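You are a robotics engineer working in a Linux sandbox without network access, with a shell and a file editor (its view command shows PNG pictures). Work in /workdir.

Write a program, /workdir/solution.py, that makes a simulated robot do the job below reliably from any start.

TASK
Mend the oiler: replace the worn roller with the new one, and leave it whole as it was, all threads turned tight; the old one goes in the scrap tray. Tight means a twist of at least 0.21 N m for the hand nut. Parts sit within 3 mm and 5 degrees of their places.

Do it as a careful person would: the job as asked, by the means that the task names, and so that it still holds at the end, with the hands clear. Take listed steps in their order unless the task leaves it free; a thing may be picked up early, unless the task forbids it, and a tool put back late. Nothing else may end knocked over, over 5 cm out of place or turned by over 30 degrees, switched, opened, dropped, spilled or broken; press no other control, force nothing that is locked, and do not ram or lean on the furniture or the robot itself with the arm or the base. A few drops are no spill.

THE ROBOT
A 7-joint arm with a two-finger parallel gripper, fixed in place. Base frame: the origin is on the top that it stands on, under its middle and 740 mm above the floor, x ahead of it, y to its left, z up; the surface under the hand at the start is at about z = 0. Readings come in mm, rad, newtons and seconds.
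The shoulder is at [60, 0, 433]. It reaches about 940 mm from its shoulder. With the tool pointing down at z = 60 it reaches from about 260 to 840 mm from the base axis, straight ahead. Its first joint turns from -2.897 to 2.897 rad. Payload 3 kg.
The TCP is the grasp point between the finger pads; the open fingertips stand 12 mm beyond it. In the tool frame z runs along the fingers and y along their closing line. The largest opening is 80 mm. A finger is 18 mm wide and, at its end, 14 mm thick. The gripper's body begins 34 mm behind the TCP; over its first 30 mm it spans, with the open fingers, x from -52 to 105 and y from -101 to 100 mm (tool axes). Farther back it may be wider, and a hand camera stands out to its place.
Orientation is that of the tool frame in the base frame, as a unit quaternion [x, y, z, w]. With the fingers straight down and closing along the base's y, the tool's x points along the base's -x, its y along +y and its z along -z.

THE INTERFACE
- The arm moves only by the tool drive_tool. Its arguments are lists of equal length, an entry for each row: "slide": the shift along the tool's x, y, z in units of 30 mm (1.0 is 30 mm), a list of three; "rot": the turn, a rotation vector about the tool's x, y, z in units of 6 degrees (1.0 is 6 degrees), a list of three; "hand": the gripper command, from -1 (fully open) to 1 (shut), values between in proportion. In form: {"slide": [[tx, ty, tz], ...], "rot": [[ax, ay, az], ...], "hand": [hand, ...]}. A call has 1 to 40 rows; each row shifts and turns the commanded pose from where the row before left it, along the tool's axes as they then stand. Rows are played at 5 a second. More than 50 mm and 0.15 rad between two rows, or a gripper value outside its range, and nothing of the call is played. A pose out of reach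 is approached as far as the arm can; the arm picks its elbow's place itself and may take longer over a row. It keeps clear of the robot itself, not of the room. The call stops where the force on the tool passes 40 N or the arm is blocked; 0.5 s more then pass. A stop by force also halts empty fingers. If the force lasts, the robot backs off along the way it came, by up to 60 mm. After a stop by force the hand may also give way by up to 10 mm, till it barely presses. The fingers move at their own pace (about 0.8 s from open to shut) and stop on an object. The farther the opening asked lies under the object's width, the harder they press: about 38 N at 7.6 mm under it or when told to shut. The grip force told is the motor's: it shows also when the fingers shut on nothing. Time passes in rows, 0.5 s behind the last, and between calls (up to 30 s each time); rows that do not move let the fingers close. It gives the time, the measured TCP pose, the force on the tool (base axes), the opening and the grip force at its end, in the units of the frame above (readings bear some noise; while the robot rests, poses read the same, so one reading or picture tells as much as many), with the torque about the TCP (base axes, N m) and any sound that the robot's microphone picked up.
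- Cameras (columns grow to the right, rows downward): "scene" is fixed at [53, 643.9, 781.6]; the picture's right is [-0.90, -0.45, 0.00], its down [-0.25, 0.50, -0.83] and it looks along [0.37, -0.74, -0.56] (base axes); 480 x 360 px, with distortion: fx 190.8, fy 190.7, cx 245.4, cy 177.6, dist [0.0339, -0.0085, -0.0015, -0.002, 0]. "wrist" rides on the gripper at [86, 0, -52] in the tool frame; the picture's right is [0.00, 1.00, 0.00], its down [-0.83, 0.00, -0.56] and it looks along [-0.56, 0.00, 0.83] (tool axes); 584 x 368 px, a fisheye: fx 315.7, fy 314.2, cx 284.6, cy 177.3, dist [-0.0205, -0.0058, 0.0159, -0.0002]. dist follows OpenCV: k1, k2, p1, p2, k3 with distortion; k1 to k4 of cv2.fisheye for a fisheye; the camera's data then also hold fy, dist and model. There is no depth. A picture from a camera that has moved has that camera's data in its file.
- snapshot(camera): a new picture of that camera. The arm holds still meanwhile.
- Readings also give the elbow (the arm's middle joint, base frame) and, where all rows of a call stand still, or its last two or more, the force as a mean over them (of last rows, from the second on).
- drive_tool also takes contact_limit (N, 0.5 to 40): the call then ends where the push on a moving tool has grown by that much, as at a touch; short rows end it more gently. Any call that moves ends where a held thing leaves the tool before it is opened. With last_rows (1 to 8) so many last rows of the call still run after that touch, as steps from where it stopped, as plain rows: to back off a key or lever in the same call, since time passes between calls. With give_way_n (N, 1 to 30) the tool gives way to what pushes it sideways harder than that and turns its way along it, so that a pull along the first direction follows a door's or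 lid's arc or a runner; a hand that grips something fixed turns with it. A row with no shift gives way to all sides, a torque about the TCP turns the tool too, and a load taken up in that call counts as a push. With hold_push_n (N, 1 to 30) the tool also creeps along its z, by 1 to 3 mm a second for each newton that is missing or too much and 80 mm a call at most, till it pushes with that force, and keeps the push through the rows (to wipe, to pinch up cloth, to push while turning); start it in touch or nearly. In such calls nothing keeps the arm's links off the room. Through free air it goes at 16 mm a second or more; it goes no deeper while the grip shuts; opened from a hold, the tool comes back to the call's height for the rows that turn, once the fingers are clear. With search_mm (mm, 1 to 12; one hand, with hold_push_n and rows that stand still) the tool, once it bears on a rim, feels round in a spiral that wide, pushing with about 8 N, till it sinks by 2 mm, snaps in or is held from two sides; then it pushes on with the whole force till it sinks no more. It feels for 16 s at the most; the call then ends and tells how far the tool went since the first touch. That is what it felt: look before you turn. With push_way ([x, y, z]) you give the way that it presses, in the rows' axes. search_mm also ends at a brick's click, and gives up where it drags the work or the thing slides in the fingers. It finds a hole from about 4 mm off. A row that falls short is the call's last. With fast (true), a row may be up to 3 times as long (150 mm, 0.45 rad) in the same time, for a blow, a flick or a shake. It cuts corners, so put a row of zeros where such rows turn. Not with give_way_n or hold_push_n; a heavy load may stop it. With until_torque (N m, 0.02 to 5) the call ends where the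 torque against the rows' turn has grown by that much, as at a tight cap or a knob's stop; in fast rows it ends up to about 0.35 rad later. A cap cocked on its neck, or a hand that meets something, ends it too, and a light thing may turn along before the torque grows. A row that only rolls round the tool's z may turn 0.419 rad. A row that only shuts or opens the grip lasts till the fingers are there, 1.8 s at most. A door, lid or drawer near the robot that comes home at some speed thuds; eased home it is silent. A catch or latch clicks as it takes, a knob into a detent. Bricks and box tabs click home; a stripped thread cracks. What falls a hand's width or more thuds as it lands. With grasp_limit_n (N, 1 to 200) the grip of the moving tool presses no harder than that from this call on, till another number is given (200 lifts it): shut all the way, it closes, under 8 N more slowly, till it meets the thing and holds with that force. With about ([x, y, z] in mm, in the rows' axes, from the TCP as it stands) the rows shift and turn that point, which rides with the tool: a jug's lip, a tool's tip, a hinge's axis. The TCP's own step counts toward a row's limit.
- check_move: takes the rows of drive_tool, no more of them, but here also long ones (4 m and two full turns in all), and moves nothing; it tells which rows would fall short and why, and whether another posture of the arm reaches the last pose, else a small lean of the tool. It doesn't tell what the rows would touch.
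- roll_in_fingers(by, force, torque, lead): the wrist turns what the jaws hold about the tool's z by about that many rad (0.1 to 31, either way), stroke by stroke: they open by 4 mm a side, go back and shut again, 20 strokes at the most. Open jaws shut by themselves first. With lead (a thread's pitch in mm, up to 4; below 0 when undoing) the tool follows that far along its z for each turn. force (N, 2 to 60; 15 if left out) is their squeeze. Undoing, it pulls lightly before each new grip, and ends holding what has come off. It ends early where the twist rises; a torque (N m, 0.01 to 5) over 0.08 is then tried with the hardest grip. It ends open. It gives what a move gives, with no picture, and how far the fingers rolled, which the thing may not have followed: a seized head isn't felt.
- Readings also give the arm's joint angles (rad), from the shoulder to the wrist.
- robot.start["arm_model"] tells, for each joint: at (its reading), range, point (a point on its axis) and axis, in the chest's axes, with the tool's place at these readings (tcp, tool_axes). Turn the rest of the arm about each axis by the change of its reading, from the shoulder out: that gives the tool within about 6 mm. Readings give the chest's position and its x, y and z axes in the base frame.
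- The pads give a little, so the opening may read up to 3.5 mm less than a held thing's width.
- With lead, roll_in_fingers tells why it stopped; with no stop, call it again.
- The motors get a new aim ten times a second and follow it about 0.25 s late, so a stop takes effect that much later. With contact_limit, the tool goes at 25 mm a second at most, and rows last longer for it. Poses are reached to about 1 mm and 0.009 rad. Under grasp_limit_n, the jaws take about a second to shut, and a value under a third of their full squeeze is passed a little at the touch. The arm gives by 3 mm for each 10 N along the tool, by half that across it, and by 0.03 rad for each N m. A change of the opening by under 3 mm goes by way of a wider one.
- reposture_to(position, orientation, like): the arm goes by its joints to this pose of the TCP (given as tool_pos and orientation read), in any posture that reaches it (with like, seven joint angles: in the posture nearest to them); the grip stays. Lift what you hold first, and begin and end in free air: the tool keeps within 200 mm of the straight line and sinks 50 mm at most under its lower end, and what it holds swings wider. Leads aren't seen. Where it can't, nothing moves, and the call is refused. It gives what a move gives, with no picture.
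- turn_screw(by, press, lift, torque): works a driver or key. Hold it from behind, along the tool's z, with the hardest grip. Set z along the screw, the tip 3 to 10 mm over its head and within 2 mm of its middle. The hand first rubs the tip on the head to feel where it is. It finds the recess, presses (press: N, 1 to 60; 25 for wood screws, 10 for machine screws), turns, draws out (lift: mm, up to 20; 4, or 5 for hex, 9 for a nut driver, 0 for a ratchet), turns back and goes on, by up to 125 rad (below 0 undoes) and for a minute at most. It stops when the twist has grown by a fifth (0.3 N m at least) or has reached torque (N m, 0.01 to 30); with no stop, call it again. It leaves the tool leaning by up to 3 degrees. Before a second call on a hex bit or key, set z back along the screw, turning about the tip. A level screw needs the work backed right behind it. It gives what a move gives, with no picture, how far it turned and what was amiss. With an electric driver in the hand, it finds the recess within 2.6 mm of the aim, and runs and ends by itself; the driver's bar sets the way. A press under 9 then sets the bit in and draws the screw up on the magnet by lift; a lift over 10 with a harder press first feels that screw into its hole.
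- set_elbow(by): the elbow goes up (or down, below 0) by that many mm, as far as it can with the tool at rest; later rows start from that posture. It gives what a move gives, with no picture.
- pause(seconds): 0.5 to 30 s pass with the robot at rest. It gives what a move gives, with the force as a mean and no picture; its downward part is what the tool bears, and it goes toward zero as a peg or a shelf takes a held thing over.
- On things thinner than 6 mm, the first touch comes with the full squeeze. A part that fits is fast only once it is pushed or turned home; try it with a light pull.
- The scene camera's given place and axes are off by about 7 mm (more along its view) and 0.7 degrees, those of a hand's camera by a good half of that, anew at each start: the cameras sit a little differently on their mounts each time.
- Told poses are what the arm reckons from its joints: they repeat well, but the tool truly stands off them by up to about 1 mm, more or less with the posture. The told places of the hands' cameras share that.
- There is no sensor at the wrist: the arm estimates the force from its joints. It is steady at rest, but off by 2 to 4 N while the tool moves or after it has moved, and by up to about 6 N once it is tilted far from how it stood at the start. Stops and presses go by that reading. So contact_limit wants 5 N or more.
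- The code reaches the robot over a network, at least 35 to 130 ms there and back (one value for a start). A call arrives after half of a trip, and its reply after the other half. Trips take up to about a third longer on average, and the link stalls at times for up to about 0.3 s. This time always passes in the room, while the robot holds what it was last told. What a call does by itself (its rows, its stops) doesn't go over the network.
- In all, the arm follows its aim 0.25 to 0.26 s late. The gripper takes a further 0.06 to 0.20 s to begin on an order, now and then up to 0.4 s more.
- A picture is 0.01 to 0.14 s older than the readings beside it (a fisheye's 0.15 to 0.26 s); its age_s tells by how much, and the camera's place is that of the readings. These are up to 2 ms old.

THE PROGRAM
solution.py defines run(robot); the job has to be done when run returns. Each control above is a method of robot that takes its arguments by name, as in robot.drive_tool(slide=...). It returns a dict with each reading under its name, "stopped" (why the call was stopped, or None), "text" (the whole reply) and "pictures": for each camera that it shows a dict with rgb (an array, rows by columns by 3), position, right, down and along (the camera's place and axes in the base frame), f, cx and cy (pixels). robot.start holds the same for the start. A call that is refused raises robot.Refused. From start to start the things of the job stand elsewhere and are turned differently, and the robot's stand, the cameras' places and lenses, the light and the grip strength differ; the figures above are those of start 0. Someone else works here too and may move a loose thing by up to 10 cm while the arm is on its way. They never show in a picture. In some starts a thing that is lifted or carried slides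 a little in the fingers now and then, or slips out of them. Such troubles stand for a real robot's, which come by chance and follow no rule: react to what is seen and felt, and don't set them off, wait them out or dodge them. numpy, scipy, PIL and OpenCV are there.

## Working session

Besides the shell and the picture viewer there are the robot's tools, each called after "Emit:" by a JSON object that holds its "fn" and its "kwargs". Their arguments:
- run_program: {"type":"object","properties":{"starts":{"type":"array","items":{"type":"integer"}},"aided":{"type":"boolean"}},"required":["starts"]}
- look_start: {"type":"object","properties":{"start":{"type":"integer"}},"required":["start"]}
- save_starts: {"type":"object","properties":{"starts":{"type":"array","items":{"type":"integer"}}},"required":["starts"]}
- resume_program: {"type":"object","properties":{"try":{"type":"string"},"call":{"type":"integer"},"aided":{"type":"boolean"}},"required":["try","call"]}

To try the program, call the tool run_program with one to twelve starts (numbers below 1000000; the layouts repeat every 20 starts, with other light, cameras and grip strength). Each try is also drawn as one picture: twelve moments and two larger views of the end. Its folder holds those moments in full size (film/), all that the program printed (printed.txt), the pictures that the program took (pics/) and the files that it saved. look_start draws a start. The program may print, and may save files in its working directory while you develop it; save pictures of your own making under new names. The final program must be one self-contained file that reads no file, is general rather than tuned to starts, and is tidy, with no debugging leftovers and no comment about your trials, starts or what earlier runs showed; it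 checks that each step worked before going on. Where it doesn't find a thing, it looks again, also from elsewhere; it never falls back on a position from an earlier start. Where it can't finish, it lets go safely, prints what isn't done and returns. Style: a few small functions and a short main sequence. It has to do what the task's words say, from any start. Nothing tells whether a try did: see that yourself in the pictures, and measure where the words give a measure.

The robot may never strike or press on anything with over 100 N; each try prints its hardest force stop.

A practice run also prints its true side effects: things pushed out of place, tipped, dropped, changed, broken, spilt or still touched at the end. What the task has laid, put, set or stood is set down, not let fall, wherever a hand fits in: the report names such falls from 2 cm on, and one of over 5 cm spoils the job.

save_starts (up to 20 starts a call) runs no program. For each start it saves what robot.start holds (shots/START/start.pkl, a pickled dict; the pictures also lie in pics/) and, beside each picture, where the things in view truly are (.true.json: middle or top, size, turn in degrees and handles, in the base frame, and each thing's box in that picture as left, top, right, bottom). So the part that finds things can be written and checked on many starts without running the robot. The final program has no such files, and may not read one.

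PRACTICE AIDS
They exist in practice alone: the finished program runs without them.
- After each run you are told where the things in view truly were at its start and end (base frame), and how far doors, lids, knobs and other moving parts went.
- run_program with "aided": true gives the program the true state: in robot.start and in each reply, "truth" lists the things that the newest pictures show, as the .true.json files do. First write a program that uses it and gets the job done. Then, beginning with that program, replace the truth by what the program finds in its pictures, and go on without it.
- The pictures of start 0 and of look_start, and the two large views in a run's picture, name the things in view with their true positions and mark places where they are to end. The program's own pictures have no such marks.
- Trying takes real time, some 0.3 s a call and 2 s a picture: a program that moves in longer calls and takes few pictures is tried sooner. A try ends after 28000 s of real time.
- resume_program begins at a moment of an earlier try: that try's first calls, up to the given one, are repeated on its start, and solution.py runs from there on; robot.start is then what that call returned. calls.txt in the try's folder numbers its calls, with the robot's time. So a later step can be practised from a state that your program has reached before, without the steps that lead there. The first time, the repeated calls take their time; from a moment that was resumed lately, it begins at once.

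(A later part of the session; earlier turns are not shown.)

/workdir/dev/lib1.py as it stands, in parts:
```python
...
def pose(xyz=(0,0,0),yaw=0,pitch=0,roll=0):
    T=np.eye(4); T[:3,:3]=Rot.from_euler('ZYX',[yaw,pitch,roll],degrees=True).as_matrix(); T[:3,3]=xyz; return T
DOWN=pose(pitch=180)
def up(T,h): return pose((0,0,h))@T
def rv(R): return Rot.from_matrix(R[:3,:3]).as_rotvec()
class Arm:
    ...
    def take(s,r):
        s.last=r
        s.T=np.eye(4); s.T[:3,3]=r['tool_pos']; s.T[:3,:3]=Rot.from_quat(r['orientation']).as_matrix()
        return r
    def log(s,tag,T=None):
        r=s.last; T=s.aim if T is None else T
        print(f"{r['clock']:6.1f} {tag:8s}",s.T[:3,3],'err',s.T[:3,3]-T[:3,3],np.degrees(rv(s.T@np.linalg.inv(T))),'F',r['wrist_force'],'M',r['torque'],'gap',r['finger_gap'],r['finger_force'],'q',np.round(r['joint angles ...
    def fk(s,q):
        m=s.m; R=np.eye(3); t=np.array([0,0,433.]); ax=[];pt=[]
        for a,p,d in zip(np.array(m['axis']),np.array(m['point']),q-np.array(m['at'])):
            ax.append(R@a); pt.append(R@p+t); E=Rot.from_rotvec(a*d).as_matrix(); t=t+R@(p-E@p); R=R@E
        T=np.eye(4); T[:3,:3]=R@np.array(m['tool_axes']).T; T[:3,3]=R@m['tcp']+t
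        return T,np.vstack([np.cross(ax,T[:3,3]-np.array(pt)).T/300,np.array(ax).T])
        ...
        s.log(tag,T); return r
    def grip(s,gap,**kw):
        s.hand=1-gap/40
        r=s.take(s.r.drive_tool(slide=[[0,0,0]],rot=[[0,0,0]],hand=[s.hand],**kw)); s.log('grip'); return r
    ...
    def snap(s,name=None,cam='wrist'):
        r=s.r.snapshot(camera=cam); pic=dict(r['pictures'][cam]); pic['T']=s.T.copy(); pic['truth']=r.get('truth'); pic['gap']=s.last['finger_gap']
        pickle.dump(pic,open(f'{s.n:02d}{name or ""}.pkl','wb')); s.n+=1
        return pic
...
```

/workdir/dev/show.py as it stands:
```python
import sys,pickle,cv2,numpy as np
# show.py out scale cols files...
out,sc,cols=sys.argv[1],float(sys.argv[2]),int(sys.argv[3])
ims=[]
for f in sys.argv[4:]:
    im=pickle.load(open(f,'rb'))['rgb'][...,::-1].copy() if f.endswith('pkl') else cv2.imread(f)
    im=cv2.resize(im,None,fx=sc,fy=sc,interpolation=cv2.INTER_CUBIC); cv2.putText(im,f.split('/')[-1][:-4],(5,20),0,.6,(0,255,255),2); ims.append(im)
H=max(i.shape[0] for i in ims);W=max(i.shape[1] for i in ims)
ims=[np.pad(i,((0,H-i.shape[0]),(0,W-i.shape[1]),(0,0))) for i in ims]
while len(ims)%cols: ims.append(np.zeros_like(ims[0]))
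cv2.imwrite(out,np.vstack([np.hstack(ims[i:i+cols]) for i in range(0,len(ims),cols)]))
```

```bash
cd /workdir; D=$(ls -d runs/*|tail -1); cat $D/printed.txt | cut -c1-230; ls $D
```

```text
   2.1 travel   [630.1 145.1 299.9] err [ 0.1  0.1 -0.1] [ 0.06 -0.04 -0.25] F [-1.4, -1.1, 2.0] M [0.14, -0.29, -0.18] gap 80.0 0.0 q [0.21 0.52 0.01 1.64 0.09 1.41 0.19]  
       like [0.2  0.52 0.02 1.64 0.09 1.41 0.19] 6.94050666069079e-16
   4.4 travel   [549.8 225.4 300. ] err [-0.2  0.4  0. ] [ 0.09 -0.06  0.1 ] F [1.1, -0.3, -0.1] M [0.24, 0.11, -0.05] gap 80.0 0.0 q [ 0.63  0.26 -0.1   2.06 -0.39  1.08 -0.8 ]  
       like [ 0.65  0.27 -0.12  2.06 -0.39  1.08 -0.81] 9.992718854041147e-16
   7.0 travel   [470.2 145.  300.1] err [0.2 0.  0.1] [-0.05  0.04  0.22] F [-0.5, -0.9, -0.4] M [0.26, -0.05, -0.09] gap 80.0 0.2 q [ 0.27 -0.18 -0.02  2.79 -0.79  0.15 -2.13]  
       like [ 0.23 -0.18  0.02  2.8  -0.79  0.14 -2.13] 9.900770711182192e-16
  12.3 travel   [549.8  65.  299.8] err [-0.2  0.  -0.2] [-0.01  0.18 -0.04] F [-0.7, -0.6, 0.3] M [-0.14, 0.0, -0.02] gap 80.0 0.1 q [ 0.06  0.06 -0.03  2.38  0.63  0.8   1.13]  
       like [-0.1   0.06  0.13  2.39  0.62  0.79  1.13] 3.4856839742693487e-16
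  14.1 travel   [469.7 145.3 187.6] err [-0.3  0.3 -0.4] [-0.1   0.06  0.25] F [-0.7, 0.5, 0.1] M [0.02, -0.16, -0.04] gap 80.0 0.1 q [ 0.32  0.19  0.02  2.61 -0.02  0.35  1.4 ]  
       like [0.34 0.19 0.   2.61 0.   0.35 1.39] 1.300642657907911e-15
  15.2 grip     [469.8 145.1 187.6] err [-0.2  0.1 -0.4] [-0.1   0.06  0.1 ] F [-1.1, 0.1, 0.6] M [0.14, -0.12, 0.04] gap 44.1 0.1 q [ 0.32  0.19  0.02  2.61 -0.02  0.35  1.4 ]  
  16.2 go       [470.5 145.4 138. ] err [0.5 0.4 0. ] [-0.1   0.06  0.1 ] F [0.4, 0.4, 1.0] M [0.18, 0.1, 0.02] gap 44.1 0.0 q [ 0.32  0.35  0.01  2.58 -0.03  0.22  1.41]  
  17.0 go       [470.2 145.  127.6] err [ 0.2  0.  -0.4] [-0.1   0.06  0.1 ] F [0.7, -0.3, 1.3] M [-0.09, -0.08, -0.04] gap 44.1 0.1 q [ 0.33  0.38  0.01  2.57 -0.03  0.19  1.41]  
  17.9 roll     [469.9 145.  127.8] err [-0.1  0.  -0.2] [-0.1   0.06  0.24] F [0.4, 0.0, 0.6] M [0.29, -0.03, -0.08] gap 44.1 0.0 q [ 0.35  0.38 -0.    2.57  0.    0.19  1.48]  
  19.1 grip     [469.9 145.  127.8] err [-0.1  0.  -0.2] [-0.1   0.06 -0.18] F [0.2, 0.7, 0.1] M [0.28, 0.13, -0.14] gap 27.1 39.3 q [ 0.35  0.38 -0.01  2.57  0.    0.19  1.48]  
  22.1 roll     [470.2 145.  128.6] err [0.2 0.  0.6] [ 0.15 -0.21  0.18] F [-0.8, -1.9, 0.3] M [0.31, 0.04, -0.07] gap 27.1 39.0 q [-0.58  0.56  0.74  2.48 -1.06  0.43 -2.37]  
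  23.3 grip     [470.  145.2 127.6] err [ 0.   0.2 -0.4] [ 0.15 -0.21  0.07] F [-0.7, 0.2, 0.4] M [0.04, -0.23, -0.19] gap 38.0 0.0 q [-0.58  0.56  0.74  2.48 -1.06  0.42 -2.37]  
  24.1 go       [470.1 144.9 128.7] err [ 0.1  -0.1  -0.22] [ 0.04 -0.23  0.07] F [-0.5, -1.3, 0.1] M [0.19, -0.1, -0.11] gap 38.0 0.1 q [-0.58  0.56  0.74  2.48 -1.05  0.42 -2.37]  
  27.1 roll     [470.  145.  128.6] err [ 0.    0.   -0.32] [-0.1   0.06 -0.43] F [-0.9, 1.8, -1.2] M [0.01, -0.16, -0.2] gap 38.0 0.1 q [ 0.39  0.38 -0.04  2.57  0.06  0.2   1.44]  
  28.6 grip     [469.9 144.9 128.8] err [-0.1  -0.1  -0.12] [-0.1   0.06  0.24] F [-0.2, 0.2, 0.0] M [0.12, 0.06, -0.09] gap 27.3 23.0 q [ 0.39  0.37 -0.04  2.57  0.05  0.2   1.44]  
  31.6 roll     [470.1 145.1 130. ] err [0.1  0.1  1.08] [-0.09 -0.13  0.52] F [-0.2, 0.1, 1.5] M [0.19, 0.06, -0.1] gap 27.3 23.4 q [-0.61  0.57  0.76  2.48 -1.07  0.44 -2.37]  
  33.2 grip     [470.1 145.1 130. ] err [0.1  0.1  1.08] [-0.09 -0.13  0.52] F [0.0, 0.3, -1.2] M [-0.05, -0.06, -0.13] gap 38.4 0.2 q [-0.6   0.57  0.76  2.48 -1.07  0.44 -2.37]  
  34.0 go       [470.1 145.1 129.9] err [0.1  0.1  0.06] [-0.1  -0.13  0.07] F [0.0, 0.4, -0.3] M [0.06, -0.02, -0.17] gap 38.4 0.0 q [-0.6   0.57  0.76  2.48 -1.07  0.44 -2.36]  
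  36.9 roll     [470.4 144.4 129.3] err [ 0.4  -0.6  -0.54] [-0.1   0.06 -0.59] F [0.0, 0.3, 0.8] M [0.04, -0.05, -0.01] gap 38.4 0.2 q [ 0.36  0.37 -0.02  2.57  0.02  0.2   1.47]  
  38.6 grip     [470.  144.6 130.5] err [ 0.   -0.4   0.66] [-0.1   0.06 -0.27] F [-0.8, -1.9, 3.0] M [0.08, 0.2, 0.02] gap 27.3 22.8 q [ 0.36  0.37 -0.02  2.57  0.02  0.2   1.47]  
  41.6 roll     [469.5 144.8 131.3] err [-0.5  -0.2   1.46] [-0.15  0.21  0.18] F [-4.9, -0.4, 2.9] M [0.04, -0.14, -0.17] gap 27.3 22.8 q [-0.6   0.56  0.77  2.49 -1.05  0.44 -2.38]  
  43.0 grip     [469.6 144.8 131.3] err [-0.4  -0.2   1.46] [-0.13  0.09  0.41] F [-0.4, -0.2, 0.2] M [0.15, -0.04, -0.13] gap 38.2 0.0 q [-0.6   0.56  0.76  2.49 -1.05  0.44 -2.38]  
  44.0 go       [469.5 144.8 131.2] err [-0.5  -0.2   0.44] [-0.13  0.09 -0.17] F [-0.4, -0.4, 0.6] M [0.18, -0.08, -0.15] gap 38.2 0.1 q [-0.6   0.56  0.76  2.49 -1.05  0.44 -2.37]  
  47.0 roll     [470.2 144.9 130.6] err [ 0.2  -0.1  -0.16] [ 0.25 -0.03 -0.27] F [-0.4, -0.1, 0.7] M [0.06, -0.08, 0.04] gap 38.2 0.2 q [ 0.35  0.37 -0.01  2.58  0.03  0.2   1.46]  
  48.0 grip     [469.9 144.8 130.5] err [-0.1  -0.2  -0.26] [ 0.16  0.03 -0.02] F [-0.1, 0.3, 0.6] M [-0.07, -0.06, -0.12] gap 26.9 23.0 q [ 0.35  0.37 -0.01  2.58  0.03  0.2   1.46]  
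  50.9 roll     [469.6 144.8 131.5] err [-0.4  -0.2   0.74] [-0.09 -0.13  0.41] F [-1.8, -0.3, 3.7] M [-0.01, -0.13, -0.08] gap 26.9 22.9 q [-0.59  0.56  0.76  2.49 -1.05  0.44 -2.38]  
  51.9 grip     [470.  145.3 130.7] err [ 0.    0.3  -0.06] [-0.21 -0.15 -0.04] F [-0.3, 1.3, -0.2] M [-0.13, -0.17, -0.22] gap 37.8 0.2 q [-0.59  0.56  0.75  2.49 -1.05  0.43 -2.37]  
  52.7 go       [469.9 145.2 131.9] err [-0.1   0.2   0.22] [-0.21 -0.15 -0.04] F [-0.4, 0.4, -0.1] M [0.11, -0.11, -0.08] gap 37.8 0.0 q [-0.59  0.56  0.76  2.49 -1.05  0.43 -2.37]  
  55.7 roll     [470.2 144.7 131.5] err [ 0.2  -0.3  -0.18] [-0.13  0.22 -0.43] F [-1.2, -0.7, -0.5] M [0.0, 0.09, -0.09] gap 37.8 0.2 q [ 0.37  0.37 -0.02  2.57  0.04  0.21  1.46]  
  57.4 grip     [469.9 144.8 131.4] err [-0.1  -0.2  -0.28] [-0.23  0.28 -0.18] F [-1.1, 0.2, -0.7] M [0.06, -0.07, 0.03] gap 26.9 23.4 q [ 0.37  0.37 -0.02  2.57  0.03  0.21  1.46]  
  60.4 roll     [469.6 145.  132.3] err [-0.4   0.    0.62] [-0.11 -0.02  0.18] F [-0.5, 0.8, 2.6] M [-0.1, 0.15, -0.02] gap 26.9 22.6 q [-0.61  0.56  0.78  2.49 -1.06  0.45 -2.37]  
  61.4 grip     [469.8 145.  131.6] err [-0.2   0.   -0.08] [-0.11 -0.02  0.18] F [-0.8, 1.3, 0.2] M [0.04, -0.19, -0.05] gap 37.8 0.1 q [-0.61  0.57  0.77  2.48 -1.06  0.44 -2.37]  
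  62.2 go       [470.  145.  132.5] err [ 0.   0.  -0.1] [-0.23 -0.04  0.18] F [-0.7, 1.5, 0.6] M [-0.06, 0.01, -0.05] gap 37.8 0.0 q [-0.61  0.56  0.78  2.49 -1.06  0.45 -2.37]  
  65.2 roll     [470.4 145.2 132.6] err [0.4 0.2 0. ] [ 0.06  0.1  -0.75] F [0.4, 0.3, 1.3] M [0.05, -0.1, -0.05] gap 37.8 0.0 q [0.34 0.36 0.   2.57 0.   0.21 1.49]  
  66.8 grip     [470.  145.  132.5] err [ 0.   0.  -0.1] [ 0.03  0.25 -0.02] F [-0.7, -0.4, 1.2] M [0.15, -0.18, -0.1] gap 27.3 22.9 q [ 0.34  0.36  0.    2.58 -0.    0.21  1.48]  
  69.8 roll     [469.7 145.  133.3] err [-0.3  0.   0.7] [ 0.04 -0.23  0.07] F [-1.1, -1.8, 4.8] M [0.08, 0.14, -0.04] gap 27.3 22.8 q [-0.61  0.56  0.77  2.49 -1.05  0.44 -2.37]  
  70.7 grip     [469.8 145.  132.2] err [-0.2  0.  -0.4] [ 0.04 -0.23  0.07] F [0.5, -0.3, 0.1] M [0.08, 0.25, -0.09] gap 38.2 0.1 q [-0.61  0.56  0.77  2.49 -1.06  0.44 -2.37]  
  71.6 go       [469.6 145.1 133.4] err [-0.4   0.1  -0.12] [ 0.04 -0.23  0.07] F [-0.2, -0.6, -0.3] M [0.15, 0.04, -0.17] gap 38.2 0.1 q [-0.61  0.56  0.77  2.49 -1.05  0.44 -2.37]  
  74.6 roll     [469.9 145.  133.7] err [-0.1   0.    0.18] [ 0.25 -0.03 -0.33] F [-0.4, -0.2, 0.0] M [0.09, 0.07, -0.02] gap 38.2 0.1 q [ 0.35  0.36 -0.01  2.58  0.03  0.2   1.46]  
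 112.4 rif      [469.6 145.1 140.1] err [0. 0. 0.] [ 0.  0. -0.] F [-1.0, -0.7, 0.4] M [0.05, -0.4, -0.14] gap 27.3 22.5 q [-0.67  0.56  0.83  2.5  -1.07  0.46 -3.17] it has come off its thread and is still held 
-11.694 it has come off its thread and is still held
 113.3 go       [469.2 145.5 170.6] err [-0.4  0.4  0.5] [-0.   -0.    0.16] F [-0.3, 0.8, -1.1] M [-0.15, -0.18, -0.23] gap 27.3 38.5 q [-0.77  0.48  0.96  2.54 -0.94  0.49 -3.27]  
 120.5 travel   [470.2 144.5 188.1] err [ 0.2 -0.5  0.1] [-0.06 -0.1  -0.1 ] F [-1.4, 0.5, 0.2] M [-0.05, -0.17, -0.05] gap 27.3 38.1 q [ 0.33  0.18  0.01  2.61 -0.01  0.34  1.4 ]  
       like [0.34 0.19 0.   2.61 0.   0.35 1.39] 1.300642657907911e-15
 123.4 travel   [509.8 -55.1 184.7] err [-0.2 -0.1  0.7] [ 0.11  0.11 -0.34] F [0.2, 1.1, -0.1] M [0.0, -0.02, 0.17] gap 27.3 38.5 q [-0.14  0.23  0.01  2.55 -0.    0.36 -0.11]  
       like [-0.12  0.23  0.    2.55  0.    0.36 -0.12] 7.908995650298173e-16
 124.8 go       [510.2 -54.9  24.5] err [0.2 0.1 0.5] [-0.   -0.23  0.23] F [-2.0, 0.6, -0.2] M [0.05, -0.35, 0.09] gap 27.3 38.2 q [-0.13  0.73  0.    2.38 -0.02  0.02 -0.11]  
 126.4 go       [510.2 -54.9  14. ] err [0.2 0.1 5. ] [-0.   -0.11  0.23] F [0.3, -0.2, 0.2] M [0.08, 0.04, 0.0] gap 27.3 37.9 q [-0.13  0.76  0.    2.37 -0.02  0.01 -0.11] stopped in row 5: the force on the tool changed by as muc
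 127.6 grip     [510.2 -54.9  13.9] err [ 0.   0.  -0.1] [-0.  0. -0.] F [-0.1, 0.1, -0.4] M [0.1, 0.0, 0.04] gap 50.2 0.0 q [-0.13  0.76  0.    2.37 -0.02  0.01 -0.11]  
 128.7 go       [509.4 -54.9  73.6] err [-0.6  0.1 -0.4] [ 0.11  0.   -0.34] F [-0.6, 0.9, -0.3] M [-0.06, -0.22, 0.05] gap 50.2 0.0 q [-0.13  0.57  0.    2.46 -0.01  0.11 -0.11]  
 130.0 go       [509.8 -55.5 194.4] err [-0.2 -0.5  0.4] [ 0.   -0.11 -0.46] F [-0.2, 1.6, 0.5] M [0.02, -0.17, -0.39] gap 50.2 0.1 q [-0.14  0.2   0.01  2.56 -0.    0.38 -0.11]  
 132.7 travel   [629.9 145.4 188. ] err [-0.1  0.4  0. ] [0.07 0.36 0.1 ] F [-0.2, 0.0, 0.0] M [0.11, -0.11, -0.23] gap 50.2 0.1 q [ 0.27  0.49 -0.02  2.07  0.02  0.58  1.28]  
       like [0.25 0.49 0.   2.07 0.   0.57 1.3 ] 9.175154049312877e-16
 133.7 grip     [629.8 145.3 188. ] err [-0.2  0.3  0. ] [-0.02 -0.26  0.25] F [-1.1, -0.5, 0.1] M [0.1, -0.13, -0.2] gap 44.1 0.0 q [ 0.27  0.49 -0.02  2.08  0.02  0.57  1.28]  
 134.6 go       [630.2 145.5 138.5] err [0.2 0.5 0.5] [-0.02 -0.26  0.25] F [-0.2, 1.6, 1.0] M [-0.05, -0.07, -0.17] gap 44.1 0.0 q [ 0.27  0.61 -0.02  2.05  0.02  0.48  1.28]  
 135.4 go       [630.2 145.3 128.2] err [0.2 0.3 0.2] [-0.02 -0.26  0.25] F [-1.1, 1.2, -0.3] M [0.11, -0.34, -0.02] gap 44.1 0.0 q [ 0.27  0.63 -0.02  2.05  0.03  0.46  1.28]  
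 136.3 roll     [629.6 145.3 127.9] err [-0.4  0.3 -0.1] [ 0.05 -0.32 -0.08] F [-0.3, 1.1, 1.0] M [0.0, -0.18, -0.27] gap 44.1 0.0 q [ 0.32  0.63 -0.06  2.05  0.09  0.46  1.46]  
 137.5 grip     [629.9 145.2 127.9] err [-0.1  0.2 -0.1] [ 0.    0.   -0.08] F [-1.9, -0.1, 1.6] M [0.11, 0.02, -0.29] gap 26.7 38.7 q [ 0.32  0.63 -0.06  2.04  0.09  0.47  1.46]  
 140.4 roll     [630.3 144.9 129.1] err [ 0.3 -0.1  1.1] [-0.1  -0.12  0.3 ] F [-3.0, -0.1, 3.3] M [0.13, -0.23, -0.1] gap 26.7 38.9 q [-0.51  0.85  0.75  1.98 -0.92  0.7  -2.5 ]  
 141.4 grip     [630.3 145.3 127.9] err [ 0.3  0.3 -0.1] [ 0.01 -0.11  0.18] F [-1.4, 0.6, 0.4] M [-0.09, -0.09, 0.0] gap 37.6 0.1 q [-0.51  0.85  0.75  1.98 -0.92  0.7  -2.5 ]  
 142.3 go       [630.3 144.9 128.9] err [ 0.3  -0.1  -0.02] [ 0.01 -0.11  0.06] F [-1.7, 0.5, 0.4] M [0.02, -0.34, -0.19] gap 37.6 0.1 q [-0.51  0.85  0.75  1.98 -0.92  0.7  -2.5 ]  
 145.3 roll     [630.3 144.7 129. ] err [ 0.3  -0.3   0.08] [ 0.09 -0.07 -0.49] F [-0.1, -0.1, 1.4] M [0.04, -0.18, -0.1] gap 37.6 0.2 q [ 0.3   0.63 -0.04  2.04  0.06  0.47  1.48]  
 147.0 grip     [629.9 144.6 129.2] err [-0.1  -0.4   0.28] [ 0.25 -0.04  0.08] F [1.1, 0.1, 1.3] M [0.13, 0.11, -0.06] gap 27.3 23.3 q [ 0.29  0.63 -0.04  2.04  0.06  0.47  1.48]  
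 150.0 roll     [629.7 144.8 130.2] err [-0.3  -0.2   1.28] [-0.1  -0.12  0.18] F [-0.6, 1.4, 4.6] M [-0.05, -0.01, -0.25] gap 27.3 22.8 q [-0.51  0.84  0.75  1.98 -0.92  0.7  -2.5 ]  
 151.1 grip     [629.6 144.8 129.1] err [-0.4  -0.2   0.18] [-0.1  -0.12  0.06] F [0.9, 0.4, 1.0] M [0.07, -0.12, -0.09] gap 38.2 0.2 q [-0.51  0.84  0.75  1.98 -0.92  0.7  -2.5 ]  
 151.9 go       [629.9 144.8 130.4] err [-0.1  -0.2   0.56] [-0.1  -0.12  0.06] F [0.9, 0.3, 2.5] M [0.05, 0.02, 0.04] gap 38.2 0.1 q [-0.51  0.84  0.75  1.98 -0.92  0.7  -2.5 ]  
 154.9 roll     [630.  144.6 130.2] err [ 0.   -0.4   0.36] [-0.16 -0.02 -0.58] F [0.0, 2.2, 0.6] M [-0.06, -0.1, -0.1] gap 38.2 0.0 q [ 0.3   0.62 -0.05  2.04  0.06  0.47  1.49]  
 156.4 grip     [630.1 144.6 130.2] err [ 0.1  -0.4   0.36] [-0.07 -0.09  0.08] F [-0.3, 0.8, 1.0] M [0.18, -0.23, -0.09] gap 27.3 22.8 q [ 0.3   0.62 -0.05  2.04  0.06  0.48  1.48]  
 159.4 roll     [629.6 144.8 131.3] err [-0.4  -0.2   1.46] [ 0.02 -0.23  0.41] F [-1.7, -0.5, 2.7] M [0.23, -0.07, 0.16] gap 27.3 22.5 q [-0.52  0.85  0.77  1.98 -0.93  0.7  -2.5 ]  
 160.4 grip     [629.6 145.  130. ] err [-0.4   0.    0.16] [ 0.02 -0.23 -0.17] F [-1.0, -0.7, 0.7] M [0.01, -0.03, -0.02] gap 38.4 0.0 q [-0.52  0.85  0.76  1.98 -0.93  0.7  -2.49]  
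 161.2 go       [629.7 145.  131. ] err [-0.3   0.    0.24] [ 0.02 -0.23 -0.17] F [-0.7, -0.6, 1.5] M [0.33, -0.11, -0.16] gap 38.4 0.0 q [-0.52  0.85  0.76  1.98 -0.93  0.7  -2.49]  
 164.1 roll     [629.7 145.  130.5] err [-0.3   0.   -0.26] [-0.09  0.07 -0.49] F [-1.3, 0.2, 0.3] M [0.11, -0.06, -0.14] gap 38.4 0.0 q [ 0.3   0.62 -0.05  2.04  0.07  0.48  1.48]  
 165.6 grip     [629.8 145.  130.7] err [-0.2   0.   -0.06] [-0.02  0.16  0.08] F [-0.6, 0.6, 1.1] M [0.13, -0.16, -0.14] gap 27.3 23.2 q [ 0.3   0.62 -0.05  2.04  0.06  0.48  1.48]  
 168.7 roll     [630.2 145.1 131.8] err [0.2  0.1  1.04] [-0.11 -0.01  0.41] F [-1.5, 0.4, 3.2] M [0.02, 0.08, -0.08] gap 27.3 23.1 q [-0.52  0.84  0.76  1.98 -0.92  0.71 -2.51]  
 169.7 grip     [630.  145.  130.7] err [ 0.    0.   -0.06] [-0.11 -0.01 -0.06] F [0.0, 0.6, 0.4] M [0.04, 0.12, -0.19] gap 38.2 0.1 q [-0.52  0.84  0.76  1.98 -0.92  0.7  -2.5 ]  
 170.5 go       [630.2 144.9 131.8] err [ 0.2  -0.1   0.12] [-0.11 -0.01 -0.17] F [-0.4, 1.4, 0.2] M [-0.08, 0.01, -0.19] gap 38.2 0.0 q [-0.52  0.84  0.76  1.98 -0.92  0.71 -2.5 ]  
 173.5 roll     [630.6 145.1 131.7] err [0.6  0.1  0.02] [ 0.28 -0.2  -0.33] F [-1.2, 0.9, -1.3] M [0.08, -0.23, -0.14] gap 38.2 0.1 q [ 0.29  0.62 -0.04  2.04  0.06  0.48  1.48]  
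 174.4 grip     [629.7 144.9 131.3] err [-0.3  -0.1  -0.38] [ 0.09 -0.07 -0.08] F [-0.2, 1.0, 0.1] M [0.05, 0.08, -0.01] gap 26.9 22.8 q [ 0.29  0.62 -0.04  2.05  0.06  0.47  1.48]  
 177.4 roll     [630.3 144.9 132.1] err [ 0.3  -0.1   0.42] [0.   0.   0.18] F [-1.8, 1.1, 3.0] M [-0.11, -0.23, -0.06] gap 26.9 22.6 q [-0.52  0.85  0.77  1.98 -0.92  0.71 -2.5 ]  
 178.4 grip     [630.3 145.  131.2] err [ 0.3   0.   -0.48] [-0.11 -0.01  0.06] F [-0.1, 1.8, -0.2] M [-0.04, -0.04, 0.05] gap 37.8 0.0 q [-0.52  0.85  0.76  1.98 -0.92  0.71 -2.5 ]  
 179.2 go       [630.4 144.8 132.3] err [ 0.4 -0.2 -0.3] [-0.11 -0.01  0.06] F [0.1, 0.3, 0.2] M [0.05, -0.11, 0.1] gap 37.8 0.0 q [-0.52  0.85  0.76  1.98 -0.92  0.71 -2.5 ]  
 182.2 roll     [630.5 144.9 132.8] err [ 0.5 -0.1  0.2] [-0.09  0.07 -0.33] F [-0.7, -0.7, -0.1] M [-0.04, -0.13, 0.04] gap 37.8 0.0 q [ 0.29  0.62 -0.04  2.04  0.04  0.48  1.5 ]  
 183.2 grip     [630.  144.8 132.6] err [ 0.  -0.2  0. ] [-0.18  0.14 -0.17] F [-1.5, 0.4, -0.5] M [0.09, 0.0, -0.15] gap 27.1 23.4 q [ 0.29  0.62 -0.04  2.04  0.04  0.48  1.5 ]  
 186.1 roll     [630.  145.  133.6] err [0. 0. 1.] [-0.23 -0.02  0.18] F [-1.8, -1.8, 3.2] M [0.18, -0.25, -0.04] gap 26.9 23.1 q [-0.53  0.85  0.78  1.98 -0.93  0.72 -2.49]  
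 187.6 grip     [630.1 145.2 132.6] err [0.1 0.2 0. ] [ 0.25 -0.21  0.18] F [-0.4, 1.0, 0.9] M [0.02, -0.04, -0.19] gap 37.8 0.0 q [-0.53  0.85  0.78  1.98 -0.93  0.71 -2.5 ]  
 188.5 go       [630.1 144.8 133.8] err [ 0.1  -0.2   0.28] [ 0.25 -0.21  0.06] F [-0.4, 1.0, 0.4] M [-0.03, 0.03, -0.14] gap 37.8 0.0 q [-0.53  0.85  0.78  1.98 -0.93  0.71 -2.5 ]  
 191.5 roll     [630.6 144.3 133.6] err [ 0.6  -0.7   0.08] [ 0.14  0.18 -0.58] F [0.0, 1.3, -0.1] M [-0.08, -0.02, -0.04] gap 37.8 0.0 q [ 0.26  0.62 -0.01  2.04  0.02  0.48  1.51]  
 229.1 rif      [629.8 145.5 140.2] err [0. 0. 0.] [ 0. -0. -0.] F [0.1, 0.1, -0.3] M [0.08, 0.04, -0.13] gap 27.3 23.3 q [-0.56  0.85  0.81  1.98 -0.94  0.74 -3.3 ] it has come off its thread and is still held 
-11.694 it has come off its thread and is still held
 229.9 go       [629.3 144.5 170.6] err [-0.5 -1.   0.4] [-0.05 -0.16  0.  ] F [0.6, 0.3, 0.0] M [-0.08, -0.07, -0.04] gap 27.1 38.7 q [-0.6   0.79  0.86  2.01 -0.89  0.77 -3.33]  
 234.4 travel   [606.6 164.9 137.1] err [-23.4  19.9 -50.9] [  0.23  -1.64 133.16] F [-0.4, 1.6, 1.0] M [0.1, -0.28, -0.15] gap 27.1 38.2 q [-0.11  0.62  0.36  2.11 -0.42  0.48 -0.7 ] the force on the tool passed its limit at 58 N
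       like [0.25 0.49 0.   2.07 0.   0.57 1.3 ] 9.175154049312877e-16
 235.5 travel   [607.  165.4 136.8] err [ 17.  220.4 -47.2] [ 1.59 -1.47 71.76] F [0.5, 2.5, -0.1] M [0.19, 0.04, 0.19] gap 27.1 37.8 q [-0.12  0.62  0.37  2.11 -0.41  0.47 -0.7 ] the force on the tool passed its limit at 40 N (th
       like [-0.1   0.39  0.    2.28  0.    0.48 -0.1 ] 9.933979453471886e-16
 236.5 go       [608.4 165.2 126.2] err [ 18.4 220.2 102.2] [ 1.1  -1.47 72.18] F [-0.3, 2.3, 1.4] M [-0.21, -0.15, -0.08] gap 26.9 37.9 q [-0.1   0.65  0.35  2.09 -0.43  0.45 -0.69] stopped in row 2: the force on the tool passed 
Traceback (most recent call last):
  File "solution.py", line 78, in run
    r=a.go(up(Q,-5),contact_limit=6,step=3)
  File "solution.py", line 40, in go
    r=s.take(s.r.drive_tool(slide=sl,rot=ro,hand=[s.hand]*len(sl),**kw))
             ~~~~~~~~~~~~~~^^^^^^^^^^^^^^^^^^^^^^^^^^^^^^^^^^^^^^^^^^^^
Refused: slide must be a list of 1 to 40 entries
00cal.pkl
01cal.pkl
02cal.pkl
03cal.pkl
04nut.pkl
05nut.pkl
06nut.pkl
07off.pkl
08held.pkl
09held.pkl
10laid.pkl
11laid.pkl
12nut.pkl
13nut.pkl
14nut.pkl
15off.pkl
16held.pkl
17held.pkl
calls.txt
film
film.png
pics
printed.txt
solution.py
```

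```bash
cd /workdir; D=runs/005_start7; tail -9 $D/calls.txt; python3 dev/show.py pics/a.png 1.1 3 $D/0[0-4]*.pkl $D/0[7-9]*.pkl $D/1[01]*.pkl $D/1[56]*.pkl
```

```text
98 191.5 s drive_tool
99 229.1 s roll_in_fingers
100 229.2 s snapshot
101 229.9 s drive_tool
102 230.0 s snapshot
103 234.4 s reposture_to
104 234.5 s snapshot
105 235.5 s reposture_to
106 236.5 s drive_tool
```

View /workdir/pics/a.png

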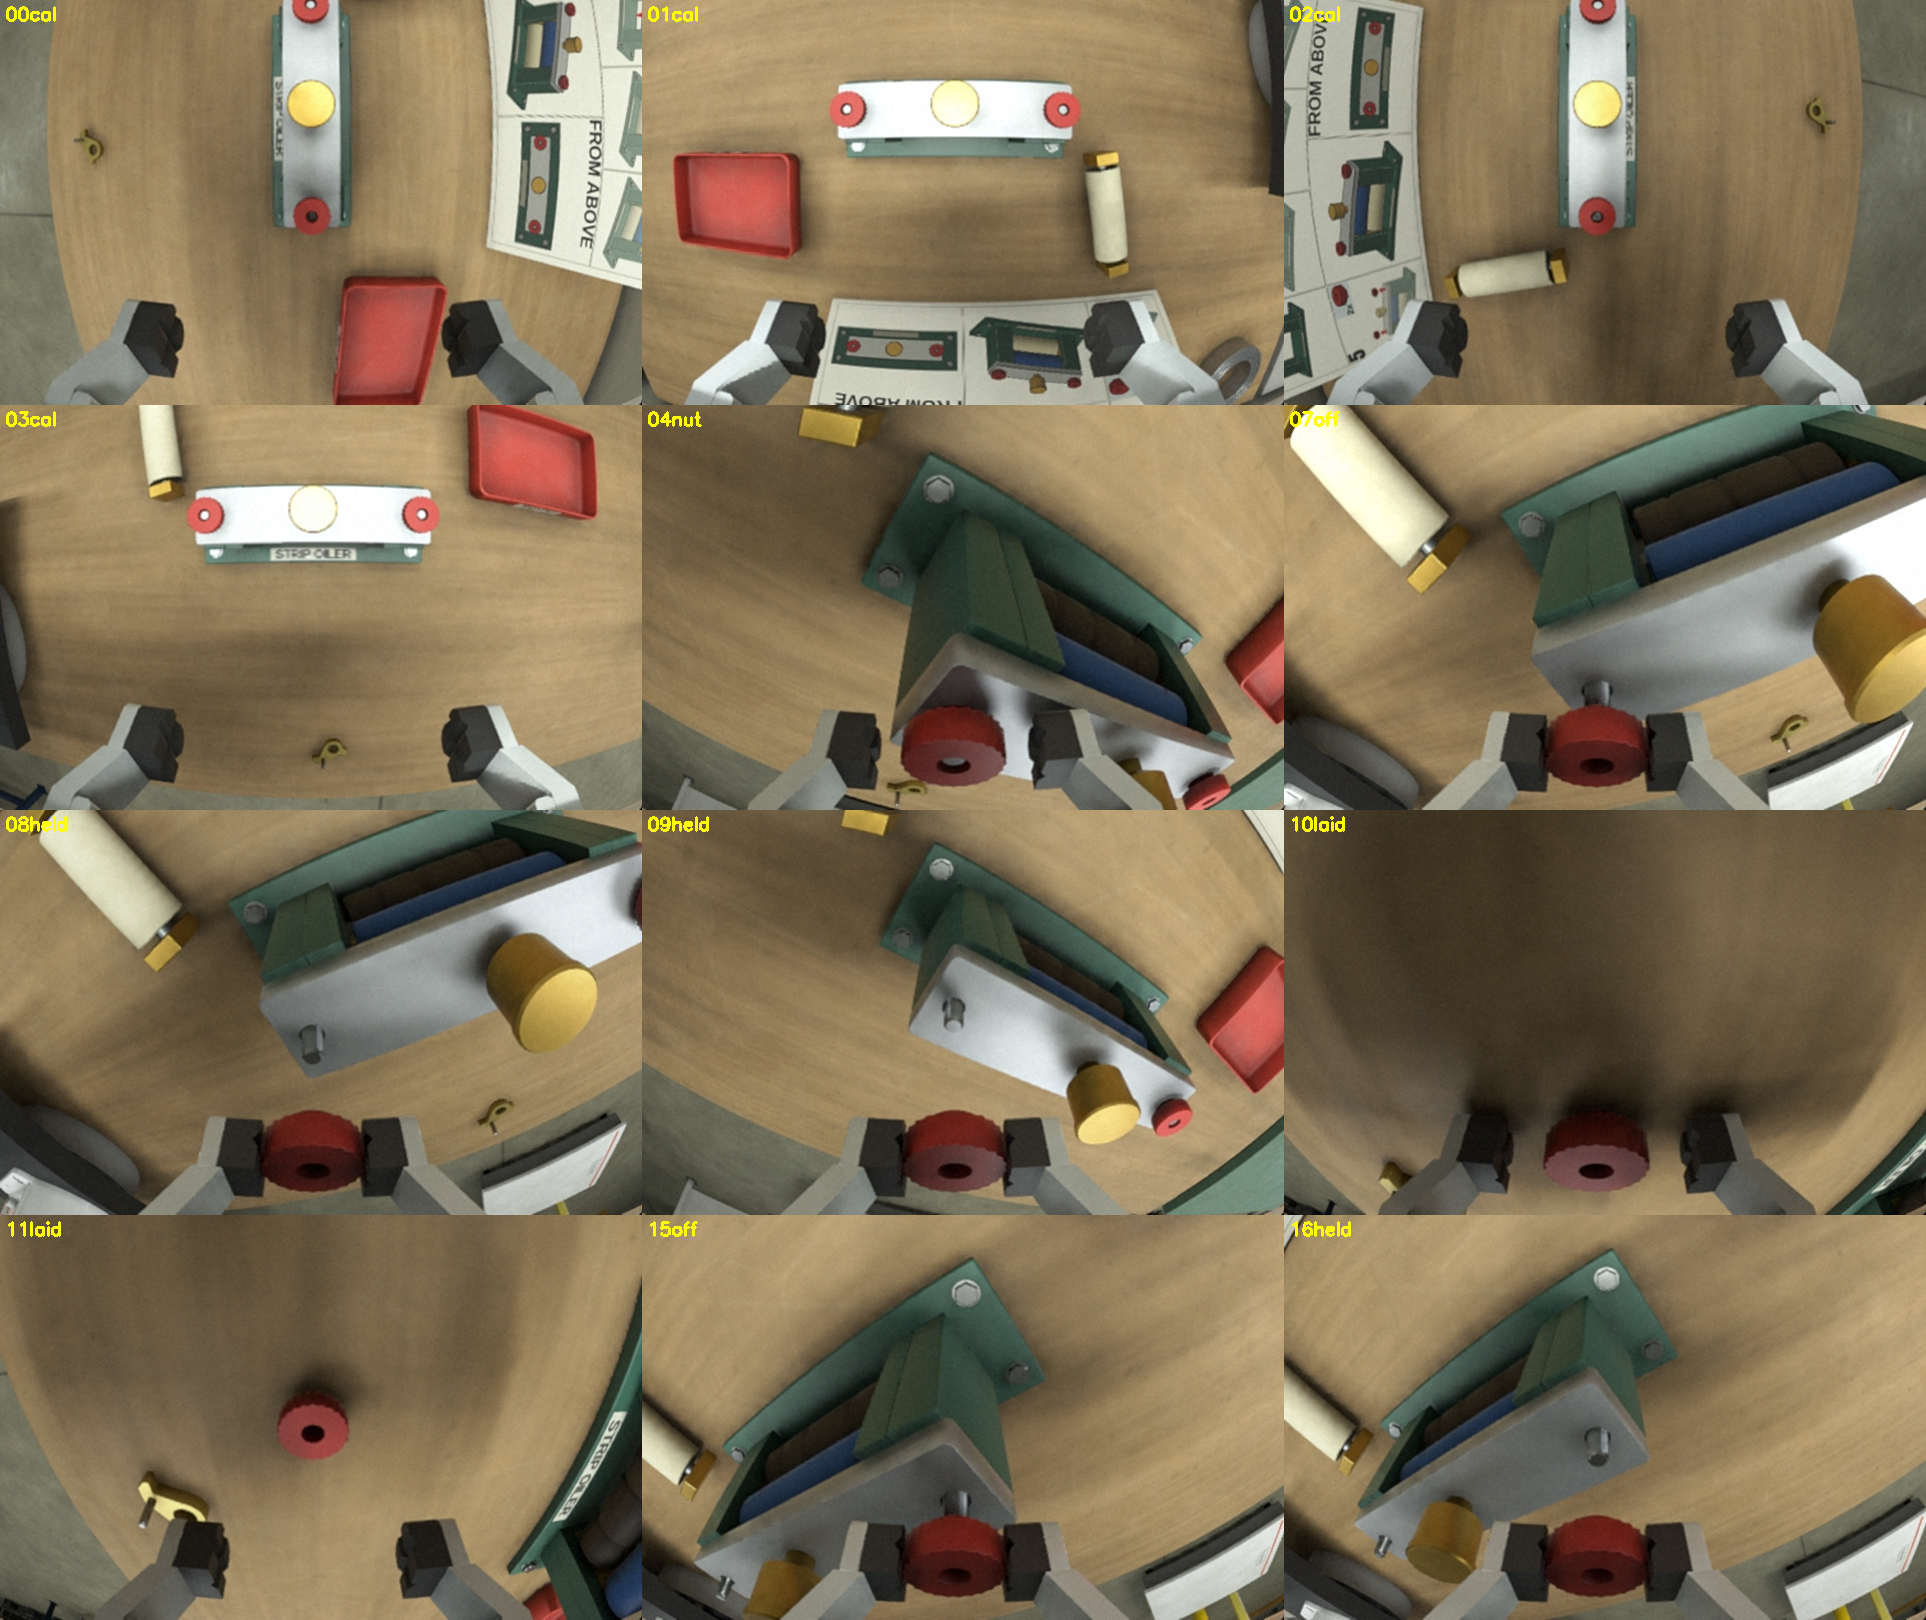

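```bash
cd /workdir; python3 - <<'E'
s=open('dev/lib1.py').read()
i=s.index('    def fk('); j=s.index('    def grip(')
new='''    def path(s,A,B,twist,step,turn=.14):
        def split(T):
            psi=np.arctan2(-T[0,1],T[1,1]); x,y=T[0,3]-60,T[1,3]
            return np.array([np.hypot(x,y),np.arctan2(y,x),T[2,3],psi]),Rot.from_matrix(pose(yaw=-np.degrees(psi))[:3,:3]@T[:3,:3])
        (a,la),(b,lb)=split(A),split(B)
        a[3]=a[1]-(twist+(a[1]-a[3]-twist+np.pi)%(2*np.pi)-np.pi)
        b[3]=b[1]-((b[1]-b[3]+4.2)%(2*np.pi)-4.2)
        w=(la.inv()*lb).as_rotvec(); d=b-a
        n=int(max(1,np.ceil(np.linalg.norm([d[0],d[1]*max(a[0],b[0]),d[2]])/step),np.ceil((abs(d[3])+np.linalg.norm(w))/turn)))
        out=[]
        for t in np.linspace(0,1,n+1):
            r,az,z,psi=a+d*t; T=pose((60+r*np.cos(az),r*np.sin(az),z),yaw=np.degrees(psi)); T[:3,:3]=T[:3,:3]@(la*Rot.from_rotvec(w*t)).as_matrix(); out.append(T)
        return out
    def rows(s,P):
        D=[np.linalg.inv(a)@b for a,b in zip(P,P[1:])]
        return dict(slide=[(d[:3,3]/30).tolist() for d in D],rot=[(rv(d)/np.radians(6)).tolist() for d in D],hand=[s.hand]*len(D))
    def check(s,T):
        r=s.r.check_move(**s.rows(s.path(s.aim,T,s.last['joint angles'][6],200,.5))); print('CHECK',T[:3,3],{k:v for k,v in r.items() if k!='truth'})
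    def go(s,T,step=45,gap=None,tag='go',still=0,**kw):
        if gap is not None: s.hand=1-gap/40
        P=s.path(s.aim,T,s.last['joint angles'][6],step)+[T]*still
        for i in range(0,len(P)-1,40):
            r=s.take(s.r.drive_tool(**s.rows(P[i:i+41]),**kw))
            bad=r['stopped'] or 'out of reach' in r['text']
            if bad: break
        s.aim=s.T.copy() if bad or 'hold_push_n' in kw or 'give_way_n' in kw else T.copy()
        s.log(tag,T)
        if bad and 'contact_limit' not in kw: print(r['text']); raise RuntimeError('stopped')
        return r
    travel=go
'''
open('dev/lib2.py','w').write(s[:i]+new+s[j:])
E
cat > dev/e4.py <<'E'
def view(O,yaw,h,tilt=30,x=0):
    C=np.eye(4); C[:3,:3]=np.array([[0,1,0],[-.8264,0,-.5631],[-.5631,0,.8264]]).T; C[:3,3]=[86,0,-52]
    T=pose(yaw=yaw)@pose(pitch=tilt)@DOWN; c=T@C
    T[:3,3]=-c[:3,3]-h*c[:3,2]
    return O@T
def run(robot):
    a=Arm(robot); a.hand=1
    O=pose((550,145,0))
    Q=O@pose((-100,-200,14))@DOWN
    a.go(up(a.aim,20)); a.travel(up(Q,170)); a.go(up(Q,6))
    r=a.go(up(Q,-5),contact_limit=6,step=3)
    a.grip(60); a.go(up(Q,185))
    B=O@pose((0,0,139))@DOWN
    a.travel(up(B,60)); a.snap('bar'); a.go(B); a.snap('bar'); a.grip(0); a.snap('bar'); a.go(up(B,40),contact_limit=15); a.snap('bar')
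    Q=O@pose((0,-130,139-102))@DOWN
    a.go(up(Q,150)); a.snap('bar'); a.go(up(Q,10)); a.go(up(Q,-5),contact_limit=6,step=3); a.grip(80); a.go(up(Q,160)); a.snap('bar')
    for y in (0,90):
        a.travel(view(O@pose((0,0,100)),y,170)); a.snap('open')
    B=O@pose((0,0,83))@DOWN
    a.travel(up(B,90)); a.snap('pr'); a.grip(60); a.go(up(B,20)); a.go(B,contact_limit=8); a.grip(0); a.snap('pr'); a.go(up(B,70),contact_limit=15); a.snap('pr')
    Q=O@pose((200,-110,83-58))@DOWN
    a.go(up(Q,140)); a.snap('pr'); a.go(up(Q,10)); a.go(up(Q,-5),contact_limit=6,step=3); a.grip(80); a.go(up(Q,80)); a.snap('pr'); a.go(up(Q,160)); a.snap('pr')
    a.travel(view(O@pose((0,0,100)),0,170)); a.snap('open2')
    a.travel(view(O@pose((70,0,100)),0,150,34)); a.snap('open2')
    a.travel(view(O@pose((70,0,100)),0,140,-10)); a.snap('open2')
    a.travel(view(O@pose((0,0,100)),90,170)); a.snap('open2')
    a.travel(view(O@pose((70,0,110)),90,150,-30)); a.snap('open2')
    a.go(up(a.aim,80))
    a.travel(view(pose((378,247,21)),-78+90,200,30)); a.snap('new')
    a.travel(view(pose((378,247,21)),102,200,10)); a.snap('new')
    a.go(up(a.aim,80))
    a.travel(view(pose((230,0,50)),0,400,-10)); a.snap('base')
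    a.travel(view(pose((230,0,50)),0,400,30)); a.snap('base')
    a.check(pose((900,100,30))@DOWN); a.check(pose((200,100,30))@DOWN);a.check(pose((500,100,30))@DOWN); a.check(pose((77,-232,25),yaw=-56)@DOWN)
E
cat dev/lib2.py dev/e4.py > solution.py
```

```text
(no output)
```

Emit:
{"fn": "resume_program", "kwargs": {"try": "runs/005_start7", "call": 101, "aided": true}}

```text
start 7: the program crashed; ended at 310 s after 60 calls; force stops 0; side effects: none; picture: runs/006_start7/film.png
truly, at the start (base frame, mm): new roller middle [378.0, 247.0, 21.0], turned 102.0 degrees; pressure roller middle [550.0, 145.0, 79.0], turned 0.0 degrees; oil bar middle [550.0, 145.0, 126.0], turned 0.0 degrees; hand nut middle [470.0, 145.0, 122.0], turned 0.0 degrees; hand nut middle [630.0, 145.0, 122.0], turned 0.0 degrees; worn roller middle [550.0, 145.0, 37.0], turned 0.0 degrees; scrap tray top [825.0, 235.0, 4.0], turned -3.0 degrees; leaflet middle [489.0, 454.0, 133.0], turned 0.0 degrees
truly, at the end (base frame, mm): new roller middle [378.0, 247.0, 21.0], turned 102.0 degrees; pressure roller middle [750.0, 34.0, 21.0], turned 0.0 degrees; oil bar middle [551.0, 16.0, 24.0], turned 0.0 degrees; hand nut middle [510.0, -55.0, 8.0], turned -150.0 degrees; hand nut middle [450.0, -55.0, 8.0], turned -122.0 degrees; worn roller middle [550.0, 145.0, 37.0], turned 0.0 degrees; scrap tray top [825.0, 235.0, 4.0], turned -3.0 degrees; steel strip coil middle [70.0, 550.0, 20.0], turned 0.0 degrees
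0.2   2.2  -0.47  0.29  0.62]  
 294.6 go       [551.7 181.8 181.7] err [1.7  0.98 0.2 ] [-0.08  0.12  0.14] F [0.4, 0.7, 1.0] M [0.2, 0.2, -0.1] gap 79.4 0.1 q [ 0.    0.54  0.5   2.08 -0.85  1.06 -0.5 ]  
 296.9 go       [620.7 111.  173.8] err [0.7  0.65 0.71] [-0.34  0.14  0.12] F [0.2, -0.1, 0.5] M [0.01, -0.04, -0.08] gap 79.4 0.0 q [-0.88  0.86  0.94  2.15 -0.32  0.49 -1.4 ]  
 298.0 go       [621.  110.6 253.2] err [1.   0.25 0.11] [-0.41  0.26 -0.02] F [0.7, 0.1, -1.8] M [0.13, 0.17, -0.12] gap 79.4 0.1 q [-1.02  0.74  1.12  2.18 -0.24  0.62 -1.39]  
 302.2 go       [411.2 254.8 132.4] err [ 0.35  0.82 -0.01] [-0.18  0.18 -0.19] F [0.8, 0.1, 0.7] M [0.01, -0.06, -0.1] gap 79.4 0.1 q [ 0.02  0.57  0.52  2.23 -0.14  0.92  0.45]  
 305.7 go       [380.3 241.  137.7] err [0.94 0.4  0.52] [0.04 0.09 0.13] F [1.5, 1.7, -0.8] M [0.18, 0.15, 0.07] gap 79.4 0.1 q [-0.01  0.38  0.57  2.57 -0.9   0.47 -0.39]  
 306.8 go       [380.7 240.8 216.9] err [ 1.34  0.2  -0.28] [ 0.11  0.16 -0.03] F [1.7, -0.8, 1.7] M [0.29, 0.12, -0.01] gap 79.4 0.1 q [-0.18  0.07  0.83  2.66 -0.4   0.55 -0.77]  
 309.8 go       [101.7 277.8 244.4] err [ 57.2  277.8  -55.75] [  21.1     0.55 -176.01] F [0.4, 1.4, 0.3] M [0.12, -0.22, -0.16] gap 79.4 0.1 q [ 0.65 -0.7   1.13  3.03  0.95  0.71 -2.35]  
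clock: 309.8
tool_pos: [101.7, 277.8, 244.4]
orientation: [0.999, 0.024, 0.032, -0.001]
wrist_force: [0.4, 1.4, 0.3]
torque: [0.12, -0.22, -0.16]
finger_gap: 79.4
finger_force: 0.1
joint angles: [0.651, -0.703, 1.127, 3.033, 0.951, 0.707, -2.346]
elbow: [-126.1, -48.0, 697.0]
out of reach, approached as far as the arm can: row 12 (row 12: the arm would meet the robot's body; short by 23.0 mm and 0.122 rad)
joints allow a turn about the tool's z of: [0.0, -1.222]
chest position: [-0.1, 0.2, 432.9]
chest axes: [[1.0, 0.0, 0.0], [0.0, 1.0, 0.0], [0.0, 0.0, 1.0]]
Traceback (most recent call last):
  File "solution.py", line 93, in run
    a.travel(view(pose((230,0,50)),0,400,-10)); a.snap('base')
    ~~~~~~~~^^^^^^^^^^^^^^^^^^^^^^^^^^^^^^^^^^
  File "solution.py", line 46, in go
    if bad and 'contact_limit' not in kw: print(r['text']); raise RuntimeError('stopped')
                                                            ^^^^^^^^^^^^^^^^^^^^^^^^^^^^^
RuntimeError: stopped
```

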